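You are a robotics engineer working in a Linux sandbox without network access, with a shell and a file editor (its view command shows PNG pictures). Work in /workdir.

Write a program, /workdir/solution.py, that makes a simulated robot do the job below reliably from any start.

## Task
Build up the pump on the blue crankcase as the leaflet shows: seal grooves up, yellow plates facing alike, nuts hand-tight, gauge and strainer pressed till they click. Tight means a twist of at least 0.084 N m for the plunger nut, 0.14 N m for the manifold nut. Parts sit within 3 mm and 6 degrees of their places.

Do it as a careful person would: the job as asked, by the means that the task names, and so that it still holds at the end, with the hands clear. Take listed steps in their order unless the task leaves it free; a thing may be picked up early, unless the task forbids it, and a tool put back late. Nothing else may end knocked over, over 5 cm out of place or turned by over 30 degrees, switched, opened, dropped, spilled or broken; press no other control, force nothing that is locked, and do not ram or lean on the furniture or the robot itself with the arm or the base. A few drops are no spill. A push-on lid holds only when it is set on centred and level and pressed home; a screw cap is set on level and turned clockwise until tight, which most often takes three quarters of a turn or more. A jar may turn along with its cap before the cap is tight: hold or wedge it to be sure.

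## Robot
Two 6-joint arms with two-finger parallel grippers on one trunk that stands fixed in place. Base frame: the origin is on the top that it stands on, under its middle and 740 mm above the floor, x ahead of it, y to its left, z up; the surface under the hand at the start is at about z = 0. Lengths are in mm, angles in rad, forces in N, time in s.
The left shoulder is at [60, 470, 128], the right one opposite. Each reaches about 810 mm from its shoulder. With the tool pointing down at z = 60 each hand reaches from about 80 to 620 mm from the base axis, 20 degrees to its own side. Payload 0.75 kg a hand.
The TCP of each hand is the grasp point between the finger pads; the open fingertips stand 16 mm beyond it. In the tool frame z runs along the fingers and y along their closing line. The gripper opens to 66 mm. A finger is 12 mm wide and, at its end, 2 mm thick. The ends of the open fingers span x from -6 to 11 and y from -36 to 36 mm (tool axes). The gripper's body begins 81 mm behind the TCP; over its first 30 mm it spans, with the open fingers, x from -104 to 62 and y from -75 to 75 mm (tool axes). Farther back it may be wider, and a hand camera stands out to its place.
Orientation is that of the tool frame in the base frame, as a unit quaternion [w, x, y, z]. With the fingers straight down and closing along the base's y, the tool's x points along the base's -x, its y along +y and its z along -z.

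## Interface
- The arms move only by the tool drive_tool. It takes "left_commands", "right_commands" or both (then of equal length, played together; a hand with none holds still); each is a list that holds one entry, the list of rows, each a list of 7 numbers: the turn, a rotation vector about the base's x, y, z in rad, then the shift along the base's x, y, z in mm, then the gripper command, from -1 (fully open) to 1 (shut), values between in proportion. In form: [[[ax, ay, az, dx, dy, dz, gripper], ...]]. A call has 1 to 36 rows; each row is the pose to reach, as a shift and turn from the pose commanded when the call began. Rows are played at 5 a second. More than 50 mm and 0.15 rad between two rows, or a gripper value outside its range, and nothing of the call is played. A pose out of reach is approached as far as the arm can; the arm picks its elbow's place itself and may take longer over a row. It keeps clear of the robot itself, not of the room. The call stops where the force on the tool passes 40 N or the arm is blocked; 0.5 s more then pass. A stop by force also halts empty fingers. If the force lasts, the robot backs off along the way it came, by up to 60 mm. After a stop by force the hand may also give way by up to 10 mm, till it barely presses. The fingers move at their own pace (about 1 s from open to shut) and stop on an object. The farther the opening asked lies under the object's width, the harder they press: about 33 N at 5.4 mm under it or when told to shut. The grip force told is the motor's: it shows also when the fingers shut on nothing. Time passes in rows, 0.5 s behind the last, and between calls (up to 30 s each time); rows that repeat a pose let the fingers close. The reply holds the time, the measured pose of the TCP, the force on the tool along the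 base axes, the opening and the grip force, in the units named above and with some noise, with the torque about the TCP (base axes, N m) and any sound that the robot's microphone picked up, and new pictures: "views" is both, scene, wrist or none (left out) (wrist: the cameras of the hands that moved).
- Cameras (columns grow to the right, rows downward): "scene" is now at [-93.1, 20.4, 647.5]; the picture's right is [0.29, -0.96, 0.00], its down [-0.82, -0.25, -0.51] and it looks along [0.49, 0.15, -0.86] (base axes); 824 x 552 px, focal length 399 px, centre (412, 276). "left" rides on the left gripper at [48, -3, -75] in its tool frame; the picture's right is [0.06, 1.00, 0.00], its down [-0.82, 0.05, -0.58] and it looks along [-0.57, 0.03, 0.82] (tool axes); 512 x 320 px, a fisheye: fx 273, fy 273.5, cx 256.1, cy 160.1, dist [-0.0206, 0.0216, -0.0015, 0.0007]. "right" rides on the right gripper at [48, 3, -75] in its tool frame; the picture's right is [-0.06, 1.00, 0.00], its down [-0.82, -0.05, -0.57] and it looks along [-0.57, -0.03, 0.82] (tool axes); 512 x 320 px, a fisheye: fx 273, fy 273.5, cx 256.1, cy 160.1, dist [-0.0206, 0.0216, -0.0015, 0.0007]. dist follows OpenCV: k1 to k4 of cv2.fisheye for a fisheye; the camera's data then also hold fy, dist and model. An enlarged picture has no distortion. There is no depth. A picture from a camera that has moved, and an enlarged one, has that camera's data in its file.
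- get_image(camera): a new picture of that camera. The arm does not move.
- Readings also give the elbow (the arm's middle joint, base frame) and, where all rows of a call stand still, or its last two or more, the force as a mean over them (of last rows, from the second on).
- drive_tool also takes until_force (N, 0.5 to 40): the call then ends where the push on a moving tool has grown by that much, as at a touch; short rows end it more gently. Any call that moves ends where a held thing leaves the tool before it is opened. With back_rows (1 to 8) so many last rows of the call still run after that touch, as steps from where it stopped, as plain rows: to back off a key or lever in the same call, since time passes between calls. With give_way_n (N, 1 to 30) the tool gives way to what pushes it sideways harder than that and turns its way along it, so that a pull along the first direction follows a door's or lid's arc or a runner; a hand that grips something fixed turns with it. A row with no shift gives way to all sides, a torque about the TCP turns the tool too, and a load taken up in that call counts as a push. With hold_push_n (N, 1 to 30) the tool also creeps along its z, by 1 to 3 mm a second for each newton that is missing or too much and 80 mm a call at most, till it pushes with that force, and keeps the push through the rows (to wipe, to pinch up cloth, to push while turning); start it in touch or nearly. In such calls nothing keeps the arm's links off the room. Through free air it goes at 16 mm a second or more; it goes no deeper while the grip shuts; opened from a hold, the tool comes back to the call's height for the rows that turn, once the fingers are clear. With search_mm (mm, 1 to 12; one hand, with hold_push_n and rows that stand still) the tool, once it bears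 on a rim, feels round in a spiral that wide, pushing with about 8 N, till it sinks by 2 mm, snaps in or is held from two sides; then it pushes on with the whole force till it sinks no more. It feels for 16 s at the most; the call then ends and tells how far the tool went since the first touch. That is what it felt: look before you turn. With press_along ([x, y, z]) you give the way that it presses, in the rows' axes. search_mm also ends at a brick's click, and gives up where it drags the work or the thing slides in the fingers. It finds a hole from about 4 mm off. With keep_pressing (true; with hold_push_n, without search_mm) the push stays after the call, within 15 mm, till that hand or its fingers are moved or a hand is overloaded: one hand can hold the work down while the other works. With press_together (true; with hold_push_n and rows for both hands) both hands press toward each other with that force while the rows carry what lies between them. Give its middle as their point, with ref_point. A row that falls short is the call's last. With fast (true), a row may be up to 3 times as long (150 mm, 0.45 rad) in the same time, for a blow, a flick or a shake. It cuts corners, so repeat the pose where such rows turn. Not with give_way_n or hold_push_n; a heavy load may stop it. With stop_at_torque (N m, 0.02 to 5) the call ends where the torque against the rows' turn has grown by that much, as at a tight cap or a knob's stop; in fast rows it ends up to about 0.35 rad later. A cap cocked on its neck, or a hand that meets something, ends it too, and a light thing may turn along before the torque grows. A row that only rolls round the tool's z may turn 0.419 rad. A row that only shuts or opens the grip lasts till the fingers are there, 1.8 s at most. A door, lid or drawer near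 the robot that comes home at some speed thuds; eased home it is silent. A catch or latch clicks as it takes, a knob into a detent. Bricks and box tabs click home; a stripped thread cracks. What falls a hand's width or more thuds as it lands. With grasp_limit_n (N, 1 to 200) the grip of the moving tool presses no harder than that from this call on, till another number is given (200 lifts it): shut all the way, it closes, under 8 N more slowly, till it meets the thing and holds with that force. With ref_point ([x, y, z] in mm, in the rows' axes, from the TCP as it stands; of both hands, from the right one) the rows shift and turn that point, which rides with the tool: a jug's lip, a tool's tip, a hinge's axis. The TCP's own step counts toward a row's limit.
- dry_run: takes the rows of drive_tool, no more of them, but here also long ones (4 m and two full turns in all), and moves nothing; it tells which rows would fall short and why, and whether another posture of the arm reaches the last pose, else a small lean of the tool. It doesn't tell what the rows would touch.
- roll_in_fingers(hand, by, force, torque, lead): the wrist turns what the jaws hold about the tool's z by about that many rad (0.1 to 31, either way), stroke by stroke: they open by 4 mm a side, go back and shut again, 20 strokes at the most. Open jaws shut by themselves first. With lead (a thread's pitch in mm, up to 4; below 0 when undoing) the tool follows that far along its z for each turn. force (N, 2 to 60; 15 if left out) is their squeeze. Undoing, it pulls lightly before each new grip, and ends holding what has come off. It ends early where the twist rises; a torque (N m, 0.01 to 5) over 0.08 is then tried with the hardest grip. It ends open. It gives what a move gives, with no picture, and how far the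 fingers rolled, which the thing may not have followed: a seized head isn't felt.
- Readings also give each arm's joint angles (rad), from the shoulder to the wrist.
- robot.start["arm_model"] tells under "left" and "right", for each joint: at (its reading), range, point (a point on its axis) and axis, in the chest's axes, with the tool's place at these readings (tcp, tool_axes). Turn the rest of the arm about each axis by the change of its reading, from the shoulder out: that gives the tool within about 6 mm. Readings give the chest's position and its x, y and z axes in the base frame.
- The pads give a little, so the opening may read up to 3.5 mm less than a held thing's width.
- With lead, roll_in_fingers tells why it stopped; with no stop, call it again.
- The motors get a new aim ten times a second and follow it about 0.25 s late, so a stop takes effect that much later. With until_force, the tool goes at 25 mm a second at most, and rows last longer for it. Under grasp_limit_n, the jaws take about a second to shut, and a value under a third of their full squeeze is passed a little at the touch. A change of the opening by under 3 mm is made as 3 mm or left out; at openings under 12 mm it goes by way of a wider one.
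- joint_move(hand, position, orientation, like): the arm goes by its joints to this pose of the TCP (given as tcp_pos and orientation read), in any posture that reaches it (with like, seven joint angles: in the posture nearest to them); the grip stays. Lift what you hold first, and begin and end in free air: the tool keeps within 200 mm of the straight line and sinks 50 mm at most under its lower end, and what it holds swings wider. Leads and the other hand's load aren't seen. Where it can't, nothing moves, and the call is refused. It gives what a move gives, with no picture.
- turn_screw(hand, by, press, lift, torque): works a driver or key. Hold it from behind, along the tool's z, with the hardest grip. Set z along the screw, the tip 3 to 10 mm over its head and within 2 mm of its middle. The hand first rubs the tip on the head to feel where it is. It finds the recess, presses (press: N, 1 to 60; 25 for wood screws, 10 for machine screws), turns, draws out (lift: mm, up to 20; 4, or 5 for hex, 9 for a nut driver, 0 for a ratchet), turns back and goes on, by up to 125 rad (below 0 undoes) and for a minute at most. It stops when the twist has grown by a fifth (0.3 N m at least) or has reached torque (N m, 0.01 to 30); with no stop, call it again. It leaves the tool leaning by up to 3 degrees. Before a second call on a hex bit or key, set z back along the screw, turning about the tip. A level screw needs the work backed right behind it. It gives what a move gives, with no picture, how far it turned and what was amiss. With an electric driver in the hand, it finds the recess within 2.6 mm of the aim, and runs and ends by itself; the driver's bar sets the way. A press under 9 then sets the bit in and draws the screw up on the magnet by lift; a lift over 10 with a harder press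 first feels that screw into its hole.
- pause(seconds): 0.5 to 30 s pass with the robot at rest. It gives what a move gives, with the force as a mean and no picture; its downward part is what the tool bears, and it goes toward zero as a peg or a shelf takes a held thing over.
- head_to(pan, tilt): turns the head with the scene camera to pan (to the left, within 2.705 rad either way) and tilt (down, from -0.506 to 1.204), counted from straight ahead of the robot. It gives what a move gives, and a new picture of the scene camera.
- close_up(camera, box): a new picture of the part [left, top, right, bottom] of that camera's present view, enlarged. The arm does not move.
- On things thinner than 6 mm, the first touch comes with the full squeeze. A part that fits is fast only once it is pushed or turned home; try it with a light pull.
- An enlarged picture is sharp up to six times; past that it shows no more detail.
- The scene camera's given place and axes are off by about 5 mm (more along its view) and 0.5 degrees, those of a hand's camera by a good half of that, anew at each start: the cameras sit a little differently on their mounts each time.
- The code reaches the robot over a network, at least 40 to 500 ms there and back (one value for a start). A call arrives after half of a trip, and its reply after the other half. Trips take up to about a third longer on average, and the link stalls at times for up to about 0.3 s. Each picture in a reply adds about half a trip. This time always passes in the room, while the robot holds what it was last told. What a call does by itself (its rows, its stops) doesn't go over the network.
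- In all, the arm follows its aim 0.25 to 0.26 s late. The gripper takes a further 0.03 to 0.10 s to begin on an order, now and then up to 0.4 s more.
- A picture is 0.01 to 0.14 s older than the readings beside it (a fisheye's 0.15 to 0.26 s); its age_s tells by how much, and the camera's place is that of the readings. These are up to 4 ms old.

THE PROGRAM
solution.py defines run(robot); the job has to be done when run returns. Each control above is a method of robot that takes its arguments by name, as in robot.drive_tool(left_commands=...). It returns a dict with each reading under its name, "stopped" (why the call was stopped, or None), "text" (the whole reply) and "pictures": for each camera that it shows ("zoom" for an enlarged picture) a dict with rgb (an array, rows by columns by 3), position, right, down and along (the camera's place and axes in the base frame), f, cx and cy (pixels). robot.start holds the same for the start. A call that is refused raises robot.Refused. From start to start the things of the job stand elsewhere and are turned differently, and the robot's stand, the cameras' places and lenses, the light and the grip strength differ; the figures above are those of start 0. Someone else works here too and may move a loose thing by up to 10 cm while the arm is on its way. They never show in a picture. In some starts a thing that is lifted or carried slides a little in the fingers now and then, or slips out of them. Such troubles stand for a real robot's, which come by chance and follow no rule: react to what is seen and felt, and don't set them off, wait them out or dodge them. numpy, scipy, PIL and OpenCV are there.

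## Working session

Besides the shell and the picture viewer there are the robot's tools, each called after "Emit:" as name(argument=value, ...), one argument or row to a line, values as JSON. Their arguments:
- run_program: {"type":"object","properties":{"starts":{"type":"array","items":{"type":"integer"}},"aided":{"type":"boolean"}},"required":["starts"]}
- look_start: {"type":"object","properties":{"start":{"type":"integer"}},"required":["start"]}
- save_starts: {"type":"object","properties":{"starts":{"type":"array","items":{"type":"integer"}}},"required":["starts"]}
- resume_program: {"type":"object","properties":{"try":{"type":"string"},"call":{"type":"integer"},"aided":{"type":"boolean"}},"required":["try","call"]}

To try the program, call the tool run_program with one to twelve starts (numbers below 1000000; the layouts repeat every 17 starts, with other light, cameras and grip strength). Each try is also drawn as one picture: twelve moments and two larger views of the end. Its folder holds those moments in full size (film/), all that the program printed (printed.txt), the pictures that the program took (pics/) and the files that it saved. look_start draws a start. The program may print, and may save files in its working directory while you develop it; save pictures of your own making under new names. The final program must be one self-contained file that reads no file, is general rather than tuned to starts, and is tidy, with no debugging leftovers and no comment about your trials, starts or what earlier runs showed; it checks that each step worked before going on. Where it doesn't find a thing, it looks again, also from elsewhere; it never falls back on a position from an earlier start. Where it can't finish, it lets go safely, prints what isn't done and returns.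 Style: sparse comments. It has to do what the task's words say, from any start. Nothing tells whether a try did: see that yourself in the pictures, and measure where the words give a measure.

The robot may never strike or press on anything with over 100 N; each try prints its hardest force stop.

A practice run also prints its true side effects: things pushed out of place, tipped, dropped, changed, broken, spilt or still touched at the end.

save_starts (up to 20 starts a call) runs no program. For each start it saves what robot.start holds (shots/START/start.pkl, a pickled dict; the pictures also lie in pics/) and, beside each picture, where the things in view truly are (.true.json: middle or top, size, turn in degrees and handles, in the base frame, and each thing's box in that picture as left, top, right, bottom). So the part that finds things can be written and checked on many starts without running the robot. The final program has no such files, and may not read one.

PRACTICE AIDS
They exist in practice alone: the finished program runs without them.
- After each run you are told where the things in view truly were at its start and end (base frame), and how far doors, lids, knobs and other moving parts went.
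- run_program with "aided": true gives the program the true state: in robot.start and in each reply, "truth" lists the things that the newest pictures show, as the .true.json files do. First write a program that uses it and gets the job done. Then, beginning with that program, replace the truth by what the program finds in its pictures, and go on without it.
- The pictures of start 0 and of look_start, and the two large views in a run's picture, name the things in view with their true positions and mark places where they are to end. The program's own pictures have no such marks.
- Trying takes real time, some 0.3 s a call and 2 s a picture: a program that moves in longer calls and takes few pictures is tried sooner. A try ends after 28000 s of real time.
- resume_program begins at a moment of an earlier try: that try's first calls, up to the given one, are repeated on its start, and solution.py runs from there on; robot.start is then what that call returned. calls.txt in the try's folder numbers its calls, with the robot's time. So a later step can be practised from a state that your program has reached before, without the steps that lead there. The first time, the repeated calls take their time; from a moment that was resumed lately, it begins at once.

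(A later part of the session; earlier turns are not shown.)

```bash
cd /workdir; cat dev/p3_arm.py
```

```text
# ---------------------------------------------------------------- arms

UPPER_ARM, ELBOW_OFFSET, FOREARM, HAND = 305.85, 0.19596, 300.0, 199.8
JOINT_LOW = vec(-3.0, -1.75, 0.42, -2.6, 0.25, -2.93)
JOINT_HIGH = vec(3.0, 1.17, 3.0, 2.6, 2.12, 2.93)
JOINT_STIFFNESS = vec(50, 135, 170, 65, 80, 17) * 1000   # N mm / rad
JOINT_STICTION = vec(5.5, 9.5, 6, 1.9, 2.3, 5) / 1000    # how far a joint trails its aim
JOINT_JITTER = vec(2.2, 2.5, 2.5, 1.2, 1.5, 2) / 1000    # the scatter that moving a joint adds
TIP = 16.0
WIDEST = 66.0
SHORT, SLIPPED, FIRM = "out of reach", "left the tool", "tight"   # why a move ends
# One finger's cross-sections from tip to root: z, x from, x to, y from, y to (y outward from its pad).
FINGER = ((16.2, -1.5, 8.5, 0, 2.5), (-17, -13.5, 15.5, 3, 17), (-31, -18, 19, 4, 22), (-48, -25, 29, 6, 27), (-67, -25, 29, 6, 27))


def grip_for(width):
    return np.clip(1 - 2 * width / WIDEST, -1, 1)


def finger_corners(width, side, sections):
    return np.array([(x, side * (width / 2 + y), z) for z, x0, x1, y0, y1 in sections for x in (x0, x1) for y in (y0, y1)])


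def box_points(low, high, gap=6):
    axes = [np.linspace(a, b, int(np.ceil((b - a) / gap)) + 1) for a, b in zip(low, high)]
    grid = np.stack(np.meshgrid(*axes), -1).reshape(-1, 3)
    return grid[((grid == low) | (grid == high)).any(1)]


def finger_points(width, gap=4):
    points = []
    for z in np.arange(TIP, -67, -gap):
        x0, x1, y0, y1 = (np.interp(-z, [-s[0] for s in FINGER], [s[k] for s in FINGER]) for k in (1, 2, 3, 4))
        points += [(x, side * (width / 2 + y), z) for side in (-1, 1) for x in np.linspace(x0, x1, 5) for y in (y0, y1)]
    return np.array(points)


# The rail, the body, the camera, the bracket opposite it, and the wrist.
HAND_POINTS = np.vstack([
    box_points((-16, -75, -95), (21, 75, -67)), box_points((-32, -40, -110), (32, 40, -67), 9),
    box_points((30, -12, -100), (63, 12, -70)), box_points((-104, -26, -135), (-32, 26, -83), 9),
    box_points((-40, -40, -230), (40, 40, -110), 20)])
# What the robot keeps away from the foot of its arm.
HAND_BODY = np.vstack([box_points((-30, -75, -95), (30, 75, -67), 30), box_points((-10, -30, -60), (10, 30, TIP), 40)])


def finger_edges(width):
    shape = Shape()
    for side in (-1, 1):
        def at(x, y, z):
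            return x, side * (width / 2 + y), z
        shape.line(at(8.7, 2.93, 14.57), at(12.46, 11.01, -4), 1.0)
        shape.line(at(7.8, -0.08, 16.18), at(-0.6, -0.1, 16.18), 0.7)
        shape.line(at(-1.6, -0.05, 15.4), at(-8.63, 1.92, -4), 1.0)
    return shape


class Arm:
    """One arm: its kinematics, their calibration by the hand camera, and moves that allow for stiction."""

    def __init__(self, link, name):
        self.link, self.name = link, name
        self.sign = -1 if name == "left" else 1
        self.shoulder = vec(60, -470 * self.sign, 128)
        s = -self.sign
        axes = np.array([[0.0594 * s, 0.9982, 0.0009 * s], [-0.8168, 0.0491 * s, -0.5748], [-0.5738, 0.0334 * s, 0.8183]])
        self.mount = picture_pose(dict(position=(47.55, -2.82 * s, -74.97), right=axes[0], down=axes[1], along=axes[2]))
        self.lens = link.robot.start["pictures"][name]
        # Joint zeros, joint flex, camera mount (shift, turn), shoulder place.
        self.errors = np.zeros(19)
        self.doubt = np.diag(np.r_[[0.025] * 6, [0.003] * 2, [0.006] * 2, [2.5] * 3, [0.005] * 3, 6, 6, 3] ** 2)
        self.grip = -1.0
        self.read()
        self.aim = self.q.copy()

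    # Kinematics as the readings have them.

    def forward(self, q):
        swing = rot_z(self.sign * q[0])
        forearm = swing @ rot_y(q[1] + q[2])
        R = forearm @ rot_z(self.sign * q[3]) @ rot_y(q[4]) @ rot_z(self.sign * q[5])
        wrist = self.shoulder + swing @ rot_y(q[1] + ELBOW_OFFSET)[:, 2] * UPPER_ARM + forearm[:, 2] * FOREARM
        return frame(wrist + R[:, 2] * HAND, R)

    def inverse(self, T):
        """Joint angles for a pose; out of reach, those of the stretched arm."""
        w = T[:3, 3] - T[:3, 2] * HAND - self.shoulder
        bend = np.arccos(np.clip((w @ w - UPPER_ARM ** 2 - FOREARM ** 2) / (2 * UPPER_ARM * FOREARM), -1, 1))
        lean = np.arctan2(np.hypot(w[0], w[1]), w[2])
        lean -= np.arctan2(FOREARM * np.sin(bend), UPPER_ARM + FOREARM * np.cos(bend))
        swing = np.arctan2(w[1], w[0])
        M = (rot_z(swing) @ rot_y(lean + bend)).T @ T[:3, :3]
        return vec(self.sign * swing, lean - ELBOW_OFFSET, bend + ELBOW_OFFSET, self.sign * np.arctan2(M[1, 2], M[0, 2]),
                   np.arccos(np.clip(M[2, 2], -1, 1)), self.sign * np.arctan2(M[2, 1], -M[2, 0]))

    def jacobian(self, q):
        T = self.forward(q)
        moved = [self.forward(q + 1e-5 * e) for e in np.eye(6)]
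        return np.array([np.r_[M[:3, 3] - T[:3, 3], turn_of(M[:3, :3] @ T[:3, :3].T)] for M in moved]).T / 1e-5

    # Kinematics with the errors found so far.

    def slip(self, q, errors):
        forearm = rot_y(q[1] + q[2])
        wrist = forearm @ rot_z(self.sign * q[3])
        moment = np.cross((wrist @ rot_y(q[4]))[:, 2], -0.9 * UP)
        elbow = moment[1] + 4.7 * np.sin(q[1] + q[2])
        load = vec(elbow + 8.2 * np.sin(q[1] + ELBOW_OFFSET), elbow, self.sign * moment @ forearm[:, 2], moment @ wrist[:, 1])
        return errors[:6] + np.r_[0, errors[6:10] * load, 0]

    def tool(self, q=None, errors=None):
        q, errors = self.q if q is None else q, self.errors if errors is None else errors
        return shifted(self.forward(q + self.slip(q, errors)), errors[16:])

    def camera(self, q=None, errors=None):
        errors = self.errors if errors is None else errors
        return self.tool(q, errors) @ shifted(self.mount, errors[10:13]) @ frame(R=turn(errors[13:16]))

    def joints(self, T):
        q = self.inverse(shifted(T, -self.errors[16:]))
        return q - self.slip(q - self.slip(q, self.errors), self.errors)

    def margin(self, T):
        """How far the pose is from the arm's limits, in rad; 100 mm from its own foot count as one."""
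        q = self.joints(T)
        body = carry(self.forward(q), HAND_BODY)
        from_foot = np.maximum(np.linalg.norm(body[:, :2] - self.shoulder[:2], axis=1) - 108, body[:, 2] - 170)
        return min((q - JOINT_LOW).min(), (JOINT_HIGH - q).min(), from_foot.min() / 100)

    def reaches(self, T, spare=0.0):
        return self.margin(T) > spare

    def learn(self, predict, seen, information, floor):
        """Kalman update from a thing's pose in the camera; predict gives that pose for a set of errors."""
        noise = np.linalg.inv(information + 1e-4 * np.eye(6)) + np.diag(np.array(floor, float) ** 2)
        errors = self.errors
        for _ in range(2):
            miss = nudge_of(inv(seen) @ predict(errors))
            H = np.array([nudge_of(inv(seen) @ predict(errors + 1e-5 * e)) - miss for e in np.eye(19)]).T / 1e-5
            gain = self.doubt @ H.T @ np.linalg.inv(H @ self.doubt @ H.T + noise)
            errors = self.errors + gain @ (H @ (errors - self.errors) - miss)
        self.errors, self.doubt = errors, self.doubt - gain @ H @ self.doubt

    # Readings.

    def reading(self, what):
        return self.link.reply[f"{self.name}_{what}"]

    def read(self):
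        """Joint angles, refined by the finer reading of the tool's pose."""
        q = np.delete(np.array(self.reading("joint angles"), float), 2)
        w, x, y, z = self.reading("orientation")
        T, weight = self.forward(q), vec(10, 10, 10, 1000, 1000, 1000)
        miss = np.r_[self.reading("tcp_pos") - T[:3, 3], turn_of(Rotation.from_quat([x, y, z, w]).as_matrix() @ T[:3, :3].T)]
        A = np.vstack([self.jacobian(q) * weight[:, None], 1000 * np.eye(6)])
        self.q = q + np.linalg.lstsq(A, np.r_[miss * weight, np.zeros(6)], rcond=None)[0]
        self.width = float(self.reading("gripper_width"))

    def look(self, point, radius):
        """An enlarged hand picture that holds the ball of this radius round the point, at up to 5 pixels to the mm."""
        x, y, z = carry(inv(self.camera()), point)
        off_axis = np.arctan2(np.hypot(x, y), z)
        u, v = vec(self.lens["cx"], self.lens["cy"]) + self.lens["f"] * off_axis * unit(vec(x, y))
        rows, columns = self.lens["rgb"].shape[:2]
        half = np.clip(self.lens["f"] * np.arctan2(radius, norm((x, y, z))) + max(0, -v), 42, 215)
        u, v = np.clip(u, half, columns - half), np.clip(v, 4, rows - 4)
        box = [int(u - half), int(v - 4), int(u + half), int(v + 4)]
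        picture = self.link.ask("close_up", camera=self.name, box=box)["pictures"]["zoom"]
        q = self.inverse(picture_pose(picture) @ inv(self.mount))
        view = View(picture, self.camera(q), min(1, 5 * norm((x, y, z)) / picture["f"]))
        view.q, view.tool = q, self.tool(q)
        return view

    def learn_mount(self, view):
        """Learns where the camera sits from the empty fingers in its picture."""
        fit = view.locate(finger_edges(self.width), view.tool, 8, (3, 3, 3, 0.004, 0.004, 0.004))
        if fit.share > 0.7:
            self.learn(lambda errors: inv(self.camera(view.q, errors)) @ self.tool(view.q, errors),
                       inv(view.pose) @ fit.pose, fit.information, (0.3, 0.3, 0.3, 0.01, 0.01, 0.01))

    def mask_fingers(self, view, width=None):
        for side in (-1, 1):
            for k in range(3):
                corners = finger_corners(self.width if width is None else width, side, FINGER[k:k + 2])
                view.cover(carry(view.tool, corners), margin=int(3 + view.f / 150))

    # Motion.

    def play(self, aims, grips=None, **options):
        """Plays joint aims as rows of drive_tool. Returns why it was stopped, if it was."""
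        grips, ended = [self.grip] * len(aims) if grips is None else grips, None
        while aims:
            start, rows = self.forward(self.aim), []
            for aim, grip in zip(aims[:36], grips):
                T = self.forward(aim)
                w = turn_of(T[:3, :3] @ start[:3, :3].T)
                rows.append([*map(float, w), *map(float, T[:3, 3] - start[:3, 3]), float(grip)])
                if norm(w) > 2.8:
                    break
            self.link.call("drive_tool", **{f"{self.name}_commands": [rows]}, views="none", **options)
            self.aim, self.grip = aims[len(rows) - 1], grips[len(rows) - 1]
            aims, grips = aims[len(rows):], grips[len(rows):]
            if self.link.reply.get("stopped"):
                self.aim = self.q.copy()
                return self.link.reply["stopped"]
            if SHORT in self.link.reply.get("text", ""):
                self.aim, ended = self.q.copy(), SHORT
                bridge = self.spaced(aims[:1])[:-1]
                aims, grips = bridge + aims, [self.grip] * len(bridge) + grips
        return ended

    def bearing(self, point):
        return float(np.arctan2(point[1] - self.shoulder[1], point[0] - self.shoulder[0]))

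    def leant(self, T, spare=0.05):
        """The pose, with the hand leant toward the shoulder as far as it takes to reach it; else None."""
        axis = rot_z(self.bearing(T[:3, 3]))[:, 1]
        for lean in np.arange(0, 1.2, 0.06):
            for sign in (-1, 1):
                pose = frame(T[:3, 3], turn(sign * lean * axis) @ T[:3, :3])
                if self.reaches(pose, spare):
                    return pose
        return None

    def path(self, start, goal, pace):
        """Joint angles along an arc round the shoulder; the wrist rolls the way its joint allows."""
        first, last = self.joints(start), self.joints(goal)
        ways = [self.bearing(T[:3, 3]) for T in (start, goal)]
        a, b = (frame(R=rot_z(-way)) @ shifted(T, -self.shoulder) for way, T in zip(ways, (start, goal)))
        swing = turn_of(turn_onto(a[:3, 2], b[:3, 2]))
        count = max(norm(goal[:3, 3] - start[:3, 3]) / pace, np.abs(last - first).max() / 0.1, 1)
        count = int(np.ceil(1.3 * count + 1 if pace > 10 else count))
        shares = np.arange(1, count + 1) / count
        path = []
        for t in shares - (pace > 10) * 0.6 * np.sin(2 * np.pi * shares) / (2 * np.pi):
            T = frame(a[:3, 3] + t * (b[:3, 3] - a[:3, 3]), turn(t * swing) @ a[:3, :3])
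            T = frame(self.shoulder, rot_z(ways[0] + t * (ways[1] - ways[0]))) @ T
            leant = self.leant(T, 0.0) if self.joints(T)[2] < JOINT_LOW[2] else None
            q = self.joints(T if leant is None else leant)
            path.append(np.r_[q[:5], first[5] + t * (last[5] - first[5])])
        return path

    def spaced(self, aims):
        """Adds rows in between wherever two aims lie too far apart for one row."""
        out, last = [], self.aim
        for aim in aims:
            for count in itertools.count(int(np.abs(aim - last).max() / 0.2) + 1):
                rows = np.linspace(last, aim, count + 1)
                steps = [nudge_of(inv(self.forward(a)) @ self.forward(b)) for a, b in zip(rows, rows[1:])]
                if all(norm(step[:3]) < 46 and norm(step[3:]) < 0.138 for step in steps):
                    break
            out, last = out + list(rows[1:]), aim
        return out

    def move(self, *goals, pace=32.0, rest=0, free=True):
        """Moves through poses. With free, nothing should be touched."""
        path, start = [], self.tool()
        for goal in goals:
            path += self.path(start, goal, pace)
            start = goal
        self.follow(path, rest, free)

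    def follow(self, path, rest, free, width=None):
        """Leads each joint along the path by as much as it lags. With width, the fingers first open to that."""
        aims, way, before, last = [], np.zeros(6), self.q.copy(), self.q.copy()
        for q, ahead in zip(path, path[2:] + path[-1:] * 2):
            moving = np.abs(ahead - last) > 0.0015
            way, last = np.where(moving, np.sign(ahead - last), way), np.where(moving, q, last)
            aims.append(q + way * JOINT_STICTION)
        aims = [self.aim] * (width is not None) + self.spaced(aims) + aims[-1:] * rest
        stopped = self.play(aims, None if width is None else [grip_for(width)] * len(aims))
        if stopped and stopped != SHORT and free:
            raise Trouble(f"the {self.name} arm was {stopped}")
        if stopped and free and norm(self.miss(self.tool(path[-1]), 0 * UP)[:3]) > 20:
            raise Trouble(f"the {self.name} arm falls short")
        if free and not stopped:
            self.learn_lag(before, way, np.abs(path[-1] - before) > 0.03)

    def learn_lag(self, before, way, slid=False):
        """Puts each joint's aim where its lag shows it to be: the true aim can't be read."""
        slid = slid | ((self.q - before) * way > 0.0012)
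        error = self.q + way * JOINT_STICTION - self.aim
        trailing = self.aim + np.where(np.abs(error) > 0.006, 0.85, 0.4) * error
        stuck = np.clip(self.aim, self.q - 0.75 * JOINT_STICTION, self.q + 0.75 * JOINT_STICTION)
        self.aim = np.where(slid, trailing, stuck)

    def miss(self, goal, point):
        """The shift of a point of the tool, and the turn, that are left to the goal."""
        T = self.tool()
        return np.r_[carry(goal, point) - carry(T, point), turn_of(goal[:3, :3] @ T[:3, :3].T)]

    def lever(self, point):
        J = self.jacobian(self.q)
        J[:3] += np.cross(J[3:].T, self.tool()[:3, :3] @ point).T
        return J

    def inch(self, goal, point, leeway, free=True):
        """A small step toward the goal, by those joints that make it with the least jitter."""
        leeway = leeway * (1, 1, 0.8, 0.6, 0.6, 0.6)
        J, miss = self.lever(point) / leeway[:, None], self.miss(goal, point) / leeway
        best, least = None, np.inf
        for chosen in list(itertools.product((0, 1), repeat=6))[1:]:
            step = np.linalg.lstsq(J * chosen, miss, rcond=None)[0] * chosen
            cost = norm(J @ step - miss) ** 2 + norm(J * chosen * JOINT_JITTER) ** 2
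            if cost < least:
                best, least = step, cost
        before, way = self.q.copy(), np.sign(best)
        stopped = self.play(self.spaced([self.q + best + way * JOINT_STICTION]) + [self.q + best + way * JOINT_STICTION])
        if free and not stopped:
            self.learn_lag(before, way)
        return stopped

    def settle(self, goal, point, leeway, tries=8):
        """Inches till a point of the tool is within the leeway: level, in height, in tilt and in yaw."""
        leeway = np.repeat(leeway, (2, 1, 2, 1))
        for k in range(tries + 1):
            miss = self.miss(goal, point) / leeway
            if max(norm(miss[:2]), abs(miss[2]), norm(miss[3:5]), abs(miss[5])) < 1 + 0.12 * max(0, k - 2):
                say("    settled", k, miss * leeway * (1, 1, 1, 1e3, 1e3, 1e3))  #DBG
                return True
            if k == tries or self.inch(goal, point, leeway):
                say("    NOT settled", k, miss * leeway * (1, 1, 1, 1e3, 1e3, 1e3))  #DBG
                return False

    def lower(self, goal, point, leeway):
        """Inches down, pushing with a few newtons at most. Returns the height left to go."""
        leeway, stalled = np.repeat(leeway, (2, 1, 2, 1)), 0
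        left = -self.miss(goal, point)[2]
        while left > 0.8 and stalled < 3:
            step = min(left, 3) + 2.5 * stalled
            if self.inch(shifted(goal, (left - step) * UP), point, leeway, free=False):
                stalled = 3
            before, left = left, -self.miss(goal, point)[2]
            stalled = stalled + 1 if before - left < 0.5 else 0
            say("    lower", self.miss(goal, point)[:3], self.reading("wrist_force"))  #DBG
        return left

    def strain(self, force, point):
        """How far the aims must lead the joints for a point of the tool to push down with this force."""
        torque = self.lever(point)[2] * -force
        return torque / JOINT_STIFFNESS + np.clip(torque / JOINT_STIFFNESS, -0.5 * JOINT_STICTION, 0.5 * JOINT_STICTION)

    def press(self, force, point):
        """Pushes down with about this force, then rests."""
        lead = self.strain(force, point)
        count = int(force / 2.5) + 1
        self.play([self.q + lead * k / count for k in range(1, count + 1)] + [self.q + lead] * 3)
        say("    press", force, self.reading("wrist_force"), self.tool()[:3, 3], self.link.clicks)  #DBG
        self.play(self.spaced([self.q.copy()]))

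    def jaws(self, width, rows=1, **options):
        """Works the fingers, with the arm at rest where it is."""
        aims = self.spaced([self.q.copy()]) + [self.q.copy()] * rows
        self.play(aims, [self.grip] * (len(aims) - rows) + [grip_for(width)] * rows, **options)


class Link:
    """The robot, its latest readings, the clicks that it has heard, and its two arms."""

    def __init__(self, robot):
        self.robot, self.reply, self.clicks = robot, robot.start, 0
        self.arms = [Arm(self, "left"), Arm(self, "right")]

    def ask(self, control, **arguments):
        try:
            reply = getattr(self.robot, control)(**arguments)
        except self.robot.Refused as refusal:
            raise Trouble(f"{control} was refused: {refusal}") from refusal
        self.clicks += any(sound in reply.get("text", "") for sound in ("click", "snap"))
        return reply

    def call(self, control, **arguments):
        self.reply = self.ask(control, **arguments)
        for arm in self.arms:
            arm.read()
```

```bash
cd /workdir; cat dev/p4_bench.py dev/p4b_spot.py
```

```text
# ---------------------------------------------------------------- the bench

def robot_shape():
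    shape = Shape().post(56, 0, 66)
    for x in (0, -20, -40, -60, -80):
        shape.post(32, 0, 400, (x, 0))
    for y in (-470, 470):
        shape.post(112, 0, 24, (60, y)).post(72, 0, 170, (60, y)).block((-150, y - 55, 0), (0, y + 55, 80))
    return shape


class Relief:
    """The height of what stands on each cell of the table."""
    LOW, SIZE, CELL, LAYER, CEILING = vec(-160, -800), (470, 800), 2.0, 4.0, 244.0

    def __init__(self, heights):
        self.heights, self.distances = heights, {}

    @classmethod
    def cells(cls, points):
        return np.round((points[..., :2] - cls.LOW) / cls.CELL).astype(np.int32)

    def plus(self, things):
        """With these shapes, each at its pose, standing on it too."""
        heights = self.heights.copy()
        for corners in sorted((c for shape, pose in things for c in solids(shape, pose)), key=lambda c: c[:, 2].max()):
            cv2.fillConvexPoly(heights, cv2.convexHull(self.cells(corners)), float(corners[:, 2].max()))
        return Relief(np.maximum(heights, self.heights))

    def clearance(self, points):
        """The least level distance from these points to anything that stands higher than they are."""
        if points[:, 2].min() < 0:
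            return -100.0
        columns, rows = np.clip(self.cells(points), 0, np.array(self.SIZE) - 1).T
        layers = np.clip(points[:, 2] / self.LAYER, 0, self.CEILING / self.LAYER).astype(int)
        least = np.inf
        for layer in np.unique(layers):
            if layer not in self.distances:
                free = (self.heights <= layer * self.LAYER).astype(np.uint8)
                level = cv2.distanceTransform(free, cv2.DIST_L2, 5) - cv2.distanceTransform(1 - free, cv2.DIST_L2, 3)
                self.distances[layer] = np.clip(level * self.CELL - 1, -100, 100).astype(np.int8)
            chosen = layers == layer
            least = min(least, self.distances[layer][rows[chosen], columns[chosen]].min())
        return float(least)

    def room(self, arm, T, width, headroom=0.0, load=None, floor=0.0):
        """The clearance of the hand, the forearm and the load at this pose; the fingers may come down to floor."""
        fingers = finger_points(width) if load is None else np.vstack([finger_points(width), load])
        q = arm.joints(T)
        back = -rot_z(arm.sign * q[0]) @ rot_y(q[1] + q[2])[:, 2]
        forearm = carry(T, (0, 0, -HAND)) + np.arange(0, 150, 15)[:, None] * back - 35 * UP
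        fingers = np.maximum(carry(T, fingers) - headroom * UP, (-np.inf, -np.inf, floor + self.LAYER if floor else 0))
        return self.clearance(np.vstack([fingers, np.vstack([carry(T, HAND_POINTS) - 6 * UP, forearm]) - headroom * UP]))


def lean_back(heights, first):
    """From this column on, what hides a long stretch of the table is a leaflet, and leans back."""
    depth = np.zeros_like(heights)
    for column in range(first, heights.shape[1]):
        depth[:, column] = (depth[:, column - 1] + Relief.CELL) * (heights[:, column] > 0)
    stretch = depth.copy()
    for column in range(heights.shape[1] - 2, first - 1, -1):
        stretch[:, column] = np.maximum(depth[:, column], stretch[:, column + 1] * (depth[:, column] > 0))
    return np.where(stretch > 120, np.minimum(heights, 4 + 1.8 * depth), heights)


def plate_first(view, pose):
    """The crankcase's pose, turned round if the side that should bear the yellow plate is plain blue."""
    plate = carry(pose, [(-42, y, z) for y in range(-18, 19, 3) for z in (34, 38, 42)])
    yellow = pick_up(view.tints(), view.project(plate))[:, 1]
    return pose @ frame(R=rot_z(np.pi)) if np.mean(yellow > 0.05) < 0.1 and np.mean(yellow < -0.3) > 0.2 else pose


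class Bench:
    """What the head camera knows of the table, in a frame in which the crankcase stands level at z = 0."""

    def __init__(self, link):
        self.link = link
        self.correction = np.eye(4)
        self.wide = self.pump = None

    def overview(self):
        picture = self.link.ask("get_image", camera="scene")["pictures"]["scene"]
        self.wide = View(picture, self.correction @ picture_pose(picture))
        return self.wide

    def zoom(self, point, scale):
        """An enlarged head picture round the point, with about this many pixels to the mm."""
        size = vec(*self.wide.rgb.shape[1::-1])
        half = size / 2 * np.clip(self.wide.f / (scale * norm(point - self.wide.eye)), 1 / 6, 1)
        middle = np.clip(self.wide.project(point), half, size - half)
        box = [int(v) for v in np.r_[middle - half, middle + half]]
        picture = self.link.ask("close_up", camera="scene", box=box)["pictures"]["zoom"]
        return View(picture, self.correction @ picture_pose(picture))

    def find_crankcase(self):
        for pan in (0.12, 0.6, -0.4):
            self.link.call("head_to", pan=pan, tilt=1.0)
            view, shape = self.overview(), crankcase_shape()
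            blue = view.from_above(blueness(view.image), (100, -500), (110, 250), 40, 4) > 0.02
            blue = cv2.blur(blue.astype(np.float32), (12, 40))
            row, column = np.unravel_index(blue.argmax(), blue.shape)
            guess = vec(130 + 4 * column, -500 + 4 * row, 0)
            view, spread = self.zoom(guess + 60 * UP, 2.2), (8, 8, 5, 0.007, 0.007, 0.1)
            for yaws in (np.arange(-0.2, 0.21, 0.1), np.arange(-1.6, 1.6, 0.08)):
                fits = [view.fit(shape, view.search(shape, frame(guess, rot_z(yaw)), 60), spread, reaches=(12, 8, 5, 3, 2))
                        for yaw in yaws]
                best = max(fits, key=lambda fit: fit.count)
                if best.share > 0.55:
                    return self.level(view, plate_first(view, best.pose))
        raise Trouble("the crankcase was not found")

    def level(self, view, pose):
        self.correction = frame(view.eye, turn_onto(pose[:3, 2], UP)) @ frame(-view.eye)
        self.correction = shifted(self.correction, -UP * (self.correction @ pose)[2, 3])
        self.pump = self.correction @ pose
        self.overview()

    def map_strangers(self, things):
        """A relief of all but these things and their shadows: each cell as high as the head camera's outlines allow."""
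        view = self.overview()
        table = np.zeros_like(view.open)
        corners = carry(self.pump, [(x, y, 0) for x in (-220, 200) for y in (-280, 280)])
        cv2.fillConvexPoly(table, cv2.convexHull(view.project(corners).astype(np.int32)), 1)
        taken = np.uint8(unlike_wood(view.tints(table)))
        _, labels, boxes, _ = cv2.connectedComponentsWithStats(1 - cv2.morphologyEx(taken, cv2.MORPH_CLOSE, np.ones((3, 3))))
        taken = ((labels == 0) | (boxes[labels, 4] < 60)).astype(np.uint8)
        for shape, pose in things:
            for corners in solids(shape, pose):
                view.cover(corners, margin=2)
        taken *= view.open > 0
        standing, heights = 1, 0
        for z in np.arange(0, Relief.CEILING - 4, 4.0):
            standing = standing & view.from_above(taken, Relief.LOW, Relief.SIZE, z, Relief.CELL)
            heights = heights + np.float32(4) * standing
        known = cv2.dilate(Relief(0 * heights).plus(things).heights, cv2.getStructuringElement(cv2.MORPH_ELLIPSE, (11, 11)))
        return Relief(lean_back(heights, Relief.cells(self.pump[:3, 3])[0] + 50) * (known == 0))


# ---------------------------------------------------------------- finding parts

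LEAST_TINGE = dict(black=0.25, white=0.2, brass=0.5, green=0.4, steel=0.33, blue=0.35)


def colour_mask(tints, colour):
    red, yellow, bright = np.moveaxis(tints, -1, 0)
    if colour == "green":
        return (red < -0.2) & (yellow > -0.33)
    if colour == "black":
        return (bright < -0.36) & (red > -0.22) & (red < 0.03) & (yellow < 0) & (yellow > -0.4)
    if colour == "white":
        return (yellow < -0.075) & (yellow > -0.33) & (bright > -0.12)
    if colour == "steel":
        return (yellow < -0.06) & (yellow > -0.36) & (red > -0.2)
    if colour == "brass":
        return ((yellow > 0.06) & (red < 0.12)) | (bright > 0.2)
    if colour == "blue":
        return (yellow < -0.38) & (red < -0.14)
    return (red > 0.1) & (yellow < 0.06)


def spots(view, mask, z, radius, least):
    """The places at the height z where the mask fills a patch of this radius and leaves its surround free."""
    low, cell = vec(-120, -700), 2.0
    flat = view.from_above(mask * view.open, low, (420, 720), z, cell)
    sides = [2 * int(half / cell) + 1 for half in (0.88 * radius, radius + 3, radius + 9)]
    patch, inner, outer = (cv2.boxFilter(flat, -1, (side, side), normalize=False) for side in sides)
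    merit = cv2.GaussianBlur(patch / sides[0] ** 2 - 1.5 * (outer - inner) / (sides[2] ** 2 - sides[1] ** 2), (0, 0), 1)
    rows, columns = np.nonzero((merit > least) & (merit == cv2.dilate(merit, np.ones((11, 11)))))
    return [np.r_[low + cell * vec(columns[k], rows[k]), z] for k in np.argsort(-merit[rows, columns])]


def colour_match(view, mask, clutter, part):
    """0 where the part's outline is in view, has its colour and is ringed by bare wood; else less."""
    scale = view.f / norm(part.middle - view.eye)
    hulls = [cv2.convexHull(np.clip(view.project(corners), -2000, 3000).astype(np.int32))
             for corners in solids(part.kind.shape, part.pose)]
    low, high = np.vstack(hulls).min((0, 1)) - int(6 * scale), np.vstack(hulls).max((0, 1)) + int(6 * scale)
    outside = np.ones((high - low)[::-1], np.uint8)
    for hull in hulls:
        cv2.fillConvexPoly(outside, hull - low, 0)
    away = cv2.distanceTransform(outside, cv2.DIST_L2, 3) / scale
    seen, mask, clutter = (cv2.warpAffine(layer, np.c_[np.eye(2), -low], outside.shape[::-1]) > 0
                           for layer in (view.open, mask, clutter))
    body, band = (away == 0) & seen, (away > 2) & (away < 6) & seen
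    if not body.any() or not band.any():
        return -1.0
    lack, unseen = LEAST_TINGE[part.kind.colour] - mask[body].mean(), 0.9 - body.sum() / (away == 0).sum()
    return -2 * max(0, lack) - 0.6 * max(0, unseen) - 0.5 * mask[band].mean() - 0.35 * clutter[band].mean()


def lying_poses(kind, spot, count=12):
    centred = frame(UP * kind.width / 2, LYING) @ frame(-UP * kind.height / 2)
    return [frame(spot * (1, 1, 0), rot_z(2 * np.pi * k / count)) @ centred for k in range(count)]


def table_spread(pose):
    up = np.abs(pose[2, :3])
    return np.r_[3 - 2.2 * up, 0.003 + 0.2 * up]


def manifold_guesses(view, tints):
    """For each red spot, the manifold's pose that lays its other port on the bluest place."""
    port, guesses = Shape().ring(9.5, MANIFOLD.height, (0, 21), 16).points, []
    for spot in spots(view, np.float32(colour_mask(tints, "red")), MANIFOLD.height, 12, 0.2):
        poses = [pose @ frame((0, 21, 0)) for pose in spun(frame(spot * (1, 1, 0)), np.arange(0, 2 * np.pi, 0.04))]
        yellow = pick_up(tints, view.project([carry(pose, port) for pose in poses]))[..., 1].mean(1)
        if yellow.min() < -0.24:
            guesses.append([poses[yellow.argmin()]])
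    return guesses


def spot_parts(view, kind, tints, posture, wanted):
    """Parts of this kind that the picture may show at wanted places, each with its merit."""
    mask, clutter, found = np.float32(colour_mask(tints, kind.colour)), np.float32(unlike_wood(tints)), []
    if kind is MANIFOLD:
        guesses = manifold_guesses(view, tints)
    elif posture:
        top, least = kind.height * (0.7 if kind.flats else 0.95), 0.6 * LEAST_TINGE[kind.colour] + 0.2 * (kind.colour == "white")
        guesses = [spun(frame(spot * (1, 1, 0)), (0, 0.35, 0.7) if kind.flats else (0,))
                   for spot in spots(view, mask, top, kind.width / 2, least)]
    else:
        guesses = [lying_poses(kind, spot) for spot in spots(view, mask, 0.7 * kind.width, 0.45 * kind.size, 0.15)]
    for poses in [poses for poses in guesses if wanted(poses[0][:3, 3])][:12]:
        if max(colour_match(view, mask, clutter, Part(kind, pose)) for pose in poses[:3]) < -0.75:
            continue
        fits = [view.fit(kind.shape, view.search(kind.shape, pose, 7, UP), table_spread(pose), reaches=(4, 3, 2))
                for pose in poses]
        fit = max(fits, key=lambda fit: fit.count)
        if not posture:
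            poses = [frame(T[:3, 3], rot_z(angle) @ T[:3, :3]) for T in (fit.pose, fit.pose @ kind.end_for_end) for angle in (-0.13, 0, 0.13)]
            fit = max([fit] + [view.fit(kind.shape, view.search(kind.shape, pose, 5, UP), table_spread(pose), reaches=(4, 3, 2))
                               for pose in poses], key=lambda fit: fit.count)
        found.append(Part(kind, fit.pose, fit.share + colour_match(view, mask, clutter, Part(kind, fit.pose))))
    return found
```

```bash
cd /workdir; cat dev/p5_job.py dev/p8_main.py
```

```text
# ---------------------------------------------------------------- getting about

# Tool yaw from the arm's bearing, pitch and roll of the views that calibrate an arm.
CALIBRATION_VIEWS = ((0, 0.1, 0), (1.5, 0, 0), (2.6, -0.2, 0), (0.7, 0.3, 0.3), (-0.7, 0.3, -0.3), (-1.5, 0, 0),
                     (0, -0.25, 0), (0, 0.5, 0))
FREE_SIGHT = unit(vec(-0.25, 0, 1))   # in the tool's axes, the middle of what the fingers leave of the picture


def ways_across(start, goal):
    """Lists of poses from above the start to above the goal: level ways from low to high, then detours at random."""
    def at(T, height):
        return shifted(T, (height - T[2, 3]) * UP)

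    for height in np.r_[np.arange(max(start[2, 3], goal[2, 3]), 320, 20), 320]:
        yield [at(start, height), at(goal, height)]
    random = np.random.default_rng(0)
    for _ in range(250):
        ends = [at(T, random.uniform(T[2, 3], max(T[2, 3], 280))) for T in (start, goal)]
        yield [ends[0], *(shifted(T, random.normal(0, 80, 3) * (1, 1, 0)) for T in ends if random.random() < 0.7), ends[1]]


class Workshop:
    """Moves the arms about the bench, clear of what stands on it."""

    def __init__(self, robot):
        self.link = Link(robot)
        self.arms = self.link.arms
        self.bench = Bench(self.link)
        self.strangers = self.fixtures = None   # what is no part of the job: as last seen, and as at first
        self.parts, self.filled, self.empty = [], [], list(SEATS)
        self.missed = []       # parts that a close look did not bear out
        self.dropped = set()   # kinds of which one has left the hand
        self.calibrated, self.parked = set(), set()

    def pump_shape(self):
        shape = crankcase_shape()
        for seat in self.filled:
            shape.join(seat.kind.shape, (0, seat.y, seat.z), edges=seat.kind is MANIFOLD)
        return shape

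    def things(self, without=None):
        origin = np.mean([arm.errors[16:] * (1, 1, 0) for arm in self.arms], axis=0)
        without = without and (without.instead or without)
        loose = [(part.kind.shape, part.pose) for part in self.parts if part is not without]
        return [(robot_shape(), frame(origin)), (self.pump_shape(), self.bench.pump)] + loose

    def relief(self, without=None):
        return self.strangers.plus(self.things(without))

    def remap(self):
        for arm in self.arms:
            self.park(arm)
        self.strangers = self.bench.map_strangers(self.things())
        keep("wide", self.bench.wide, pump=self.bench.pump, heights=np.uint8(self.strangers.heights)[::1], parts=[(p.kind.name, p.pose, p.merit) for p in self.parts], errors=[a.errors for a in self.arms], filled=[SEATS.index(s) for s in self.filled])  #DBG

    def spare(self, arm, relief, poses, width, load, least):
        """The clearance to spare on the way through these poses, or any value under least. Its ends need less."""
        spare = np.inf
        for q in [arm.joints(poses[0])] + [q for leg in zip(poses, poses[1:]) for q in arm.path(*leg, 20)]:
            T = arm.tool(q)
            from_end = min(norm(T[:2, 3] - end[:2, 3]) for end in (poses[0], poses[-1]))
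            reachable = np.all(q > JOINT_LOW - 0.02) and np.all(q < JOINT_HIGH + 0.02)
            room = relief.room(arm, T, width, min(14, 3 + from_end / 2), load) if reachable else -100
            spare = min(spare, room - min(15, 2 + from_end / 4))
            if spare < least:
                break
        return spare

    def route(self, arm, goal, width, load):
        """Up, across and down, by the first way that clears everything, or else by the best one."""
        relief, start = self.relief(), arm.tool()
        best, most = None, -10
        n = 0  #DBG
        for poses in ways_across(start, goal):
            n += 1  #DBG
            poses = [arm.leant(T, 0.0) for T in poses]
            spare = -np.inf if any(T is None for T in poses) else self.spare(arm, relief, poses, width, load, most)
            if spare > most:
                best, most = poses, spare
            if spare >= 0:
                break
        if most < 0 or len(poses) > 2: say("  tight route", most, n)  #DBG
        if best is None:
            raise Trouble("there is no clear way for the arm")
        return [T for T in best if min(norm(T[:3, 3] - end[:3, 3]) for end in (start, goal)) > 1] + [goal]

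    def travel(self, arm, goal, width=None, load=None):
        for other in self.arms:
            if other is not arm:
                self.park(other)
        self.parked.discard(arm)
        arm.move(*self.route(arm, goal, max(arm.width, width or 0), load), rest=2)
        if width is not None and abs(arm.width - width) > 2.5:
            arm.jaws(width)

    def park(self, arm):
        if arm not in self.parked:
            goal = frame(arm.shoulder + (200, 0, 172), facing(0))
            arm.move(*(self.route(arm, goal, arm.width, None) if self.strangers else [goal]))
            self.parked.add(arm)

    def calibrate(self, arm):
        middle = carry(self.bench.pump, (0, 0, DECK))
        way, good = arm.bearing(middle), 0
        for yaw, pitch, roll in CALIBRATION_VIEWS:
            for lean in np.arange(0, 1.2, 0.1):
                R = turn(-lean * rot_z(way)[:, 1]) @ facing(way + yaw, pitch, roll)
                sight = R @ FREE_SIGHT
                T = frame(middle - 200 * sight - R @ arm.mount[:3, 3], R)
                T = shifted(T, -sight * max(0, (200 if good else 240) - T[2, 3]) / max(0.3, -sight[2]))
                if arm.reaches(T, 0.06):
                    self.travel(arm, T, WIDEST)
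                    view = arm.look(middle, 125)
                    arm.learn_mount(view)
                    good += self.sight_pump(arm, view, 50) is not None
                    break
        say("calibrated", arm.name, good, arm.errors[16:], self.link.reply["time"])  #DBG
        if good < 4:
            raise Trouble(f"the {arm.name} hand's camera did not find the crankcase")
        self.calibrated.add(arm)

    def sight_pump(self, arm, view, radius, learn=True):
        """Finds the pump in a hand's picture, learns from it, and tells where it stands for that arm."""
        view.pose, view.tool = arm.camera(view.q), arm.tool(view.q)
        arm.mask_fingers(view)
        turns = (0, 0.04, -0.04, 0.08, -0.08, 0.12, -0.12)
        fit = view.locate(self.pump_shape(), self.bench.pump, radius, (10, 10, 10, 0.1, 0.1, 0.1), turns, 0.8)
        keep("pump", view, fit=fit.pose, share=fit.share, arm=arm.name, width=arm.width, filled=[SEATS.index(s) for s in self.filled])  #DBG
        if radius < 20: say("  pump", nudge_of(inv(self.bench.pump) @ fit.pose) * (1, 1, 1, 57, 57, 57), fit.share, fit.count)  #DBG
        if fit.share < 0.7 or fit.count < 30:
            return None
        seen = inv(view.pose) @ fit.pose
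        if learn:
            arm.learn(lambda errors: inv(arm.camera(view.q, errors)) @ self.bench.pump, seen, fit.information,
                      (0.3, 0.3, 0.3, 0.003, 0.003, 0.003))
        return arm.camera(view.q) @ seen


# ---------------------------------------------------------------- searching

LIKELY, SURE = 0.5, 0.62   # merits of a find


def crowds(part, other):
    x, y, _ = carry(inv(other.pose), part.middle)
    return (abs(x) < 26 and abs(y) < 92) if other.kind is MANIFOLD else norm((part.middle - other.middle)[:2]) < 19


class Finder(Workshop):
    """Keeps the list of loose parts."""

    def lacking(self, kind, merit=SURE):
        return sum(seat.kind is kind for seat in self.empty) - sum(part.kind is kind and part.merit > merit for part in self.parts)

    def in_area(self, point):
        return -60 < point[0] < 640 and abs(point[1] - self.bench.pump[1, 3]) < 500

    def note(self, view, kinds, tumbled):
        """Adds what the picture shows of these kinds, and keeps the likeliest parts."""
        for corners in solids(self.pump_shape(), self.bench.pump):
            view.cover(corners, 1)
        tints, found = view.tints(), self.parts
        for kind in kinds:
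            usual = int(kind is not STRAINER)
            for posture in (usual, 1 - usual)[:1 + (tumbled and kind is not MANIFOLD)]:
                for part in spot_parts(view, kind, tints, posture, self.in_area):
                    misses = sum(other.kind is kind and crowds(part, other) for other in self.missed)
                    on_fixture = kind in self.dropped and self.fixtures.clearance(part.middle[None] * (1, 1, 0) + 5 * UP) < 0
                    part.merit -= 0.08 * (posture != usual) + 0.08 * misses + 0.3 * on_fixture
                    found.append(part)
        self.parts = []
        for part in sorted(found, key=lambda part: (part.kind is not MANIFOLD, -part.merit)):
            if part.merit > LIKELY and self.lacking(part.kind, 0) > 0 and not any(crowds(part, other) for other in self.parts):
                self.parts.append(part)
        keep("note", view, parts=[(p.kind.name, p.pose, p.merit) for p in self.parts])  #DBG

    def scan(self, kinds, near, tumbled=False):
        """Looks the table over with the head's camera, till no part of these kinds lacks."""
        tiles = [vec(x, self.bench.pump[1, 3] + y, 0) for x in (90, 270, 480) for y in (-310, 0, 310)]
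        for tile in sorted(tiles, key=lambda tile: norm(tile - near)):
            kinds = [kind for kind in kinds if self.lacking(kind) > 0]
            if kinds:
                self.note(self.bench.zoom(tile, 1.9), kinds, tumbled)

    def hiding_places(self):
        """Spots behind the tall things, as the head sees them."""
        tall = [part.middle for part in self.parts if part.kind.height > 40]
        places = [spot + 45 * unit((spot - self.bench.wide.eye) * (1, 1, 0)) for spot in tall]
        return [place * (1, 1, 0) for place in [self.bench.pump[:3, 3] + (95, y, 0) for y in (60, -60)] + places]

    def peek(self, places, kinds, tumbled=False):
        """Looks at these places from above with a hand's camera, till no part of these kinds lacks."""
        leans = sorted(itertools.product(np.arange(0, 0.9, 0.1), np.arange(-0.6, 0.7, 0.2)),
                       key=lambda lean: lean[0] + 2 * abs(lean[1]))
        for place in places:
            kinds = [kind for kind in kinds if self.lacking(kind) > 0]
            if not kinds:
                return
            arm, relief = min(self.arms, key=lambda arm: norm(arm.shoulder - place)), self.relief()
            for (side, ahead), yaw in itertools.product(leans, (0, 1.5, -1.5)):
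                sight = rot_x(side * arm.sign) @ rot_y(-ahead) @ -UP
                R = turn_onto(-UP, sight) @ facing(arm.bearing(place) + yaw, 0.25)
                T = frame(place - 290 * sight - R @ arm.mount[:3, 3], R)
                if arm.reaches(T, 0.05) and relief.room(arm, T, WIDEST, 15) > 12:
                    self.travel(arm, T, WIDEST)
                    view = arm.look(place, 115)
                    arm.mask_fingers(view)
                    self.note(view, kinds, tumbled)
                    break

    def survey(self):
        """Finds the crankcase, learns how the arms truly stand, and finds the parts."""
        if self.bench.pump is None:
            for arm in self.arms:
                self.park(arm)
            self.bench.find_crankcase()
        self.scan(KINDS, self.bench.pump[:3, 3])
        self.remap()
        for arm in self.arms:
            if arm not in self.calibrated:
                self.calibrate(arm)
        self.peek(self.hiding_places(), KINDS)
        self.remap()
        self.fixtures = self.strangers
        say("SURVEY", self.bench.pump[:3, 3], yaw_of(self.bench.pump), [(p.kind.name, *p.middle[:2].round().tolist(), round(p.merit, 2)) for p in self.parts], "lacking", [(k.name, self.lacking(k, 0)) for k in KINDS if self.lacking(k, 0)], self.link.reply["time"])  #DBG

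    def search(self, kind, near):
        """Looks everywhere for the parts of this kind that lack, however they lie."""
        for arm in self.arms:
            self.park(arm)
        self.scan([kind], near, True)
        places = sorted(self.hiding_places() + [near], key=lambda place: norm(place - near))
        self.peek(places, [kind], True)
        if self.lacking(kind, 0) > 0:
            grid = [vec(x, self.bench.pump[1, 3] + y, 0) for x in (110, 290, 470) for y in range(-360, 361, 180)]
            self.peek(sorted(grid, key=lambda place: norm(place - near)), [kind], True)
        self.remap()
        say("SEARCH", near, [(p.kind.name, *p.middle[:2].round().tolist(), p.posture, round(p.merit, 2)) for p in self.parts if p.kind is kind], "lacking", self.lacking(kind, 0), self.link.reply["time"])  #DBG


# ---------------------------------------------------------------- the job

MOST_STEPS, MOST_SETBACKS, MOST_SEARCHES = 80, 24, 8


class Assembly(Fitter):
    """Takes the leaflet's steps in their order, and mends what goes wrong on the way."""

    def __init__(self, robot):
        super().__init__(robot)
        self.surveyed = False
        self.under_way = None
        self.lost_near, self.searches = None, 0

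    def free_hand(self, plan):
        """After a setback: a part still held goes back to where it came from, and the hand rises clear."""
        arm, kind, seat = plan.arm, plan.kind, plan.seat
        plan.part.failed.append((arm, plan.lean))
        hand = carry(arm.tool(), TIP * UP)
        at_seat = seat is not None and (plan.rest is not None or norm((hand - plan.target[:3, 3])[:2]) < 12 and hand[2] > DECK - 10)
        holding, was_held = plan.rest is None and self.holds(plan), plan.held is not None
        if not holding:
            self.release(plan)
        self.rise(arm, max(hand[2] + 10, (seat.entry + 10 if at_seat else 10) + kind.height * holding + 10))
        if holding:
            plan.target, plan.seat = plan.source, None
            self.set_down(plan)
        elif at_seat:
            self.travel(arm, self.above(Part(kind, shifted(plan.target, seat.way * UP)), plan.target @ plan.grip, 8))
            if not self.inspect(plan, seat.way + 6) and kind.flats == 6:
                plan.rest = None
        if plan.rest is None:
            self.under_way = None
            if not holding:
                self.lost_near = hand * (1, 1, 0)
                self.dropped |= {kind} if was_held or at_seat else set()

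    def step(self):
        if not self.surveyed:
            self.survey()
            self.surveyed = True
        if self.under_way:
            self.free_hand(self.under_way)
        kind = self.empty[0].kind
        if self.under_way is None:
            if self.lacking(kind, 0) > 0 and (self.lost_near is not None or all(part.kind is not kind for part in self.parts)):
                self.searches += 1
                self.search(kind, self.bench.pump[:3, 3] if self.lost_near is None else self.lost_near)
            self.lost_near = None
            self.under_way = self.choose(kind)
            self.pick(self.under_way)
            (self.place if self.under_way.seat else self.set_down)(self.under_way)
        plan = self.under_way
        if plan.seat:
            (self.tighten if kind.flats == 6 else self.press_home)(plan)
            self.empty.remove(plan.seat)
            self.filled.append(plan.seat)
            say("DONE", kind.name, plan.seat.y, "high", plan.high, "t", self.link.reply["time"], clock())  #DBG
        self.under_way = None

    def build(self):
        """Returns why the pump could not be finished, or None."""
        setbacks = 0
        for _ in range(MOST_STEPS):
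            try:
                self.step()
            except Trouble as trouble:
                say("TROUBLE", trouble, self.link.reply["time"], clock())  #DBG
                setbacks += 1
                if setbacks > MOST_SETBACKS or self.searches > MOST_SEARCHES:
                    return str(trouble)
            if not self.empty:
                return None
        return "it took too many steps"

    def leave(self):
        """Puts down what is still held, and takes the hands clear."""
        steps = [lambda: self.under_way and self.free_hand(self.under_way)]
        for step in steps + [lambda arm=arm: self.park(arm) for arm in self.arms]:
            try:
                step()
            except Trouble as trouble:
                print(f"While leaving off: {trouble}.")


def run(robot):
    job = Assembly(robot)
    reason = job.build()
    job.leave()
    if reason:
        print(f"Not done ({reason}):", ", ".join(seat.kind.name for seat in job.empty))
```

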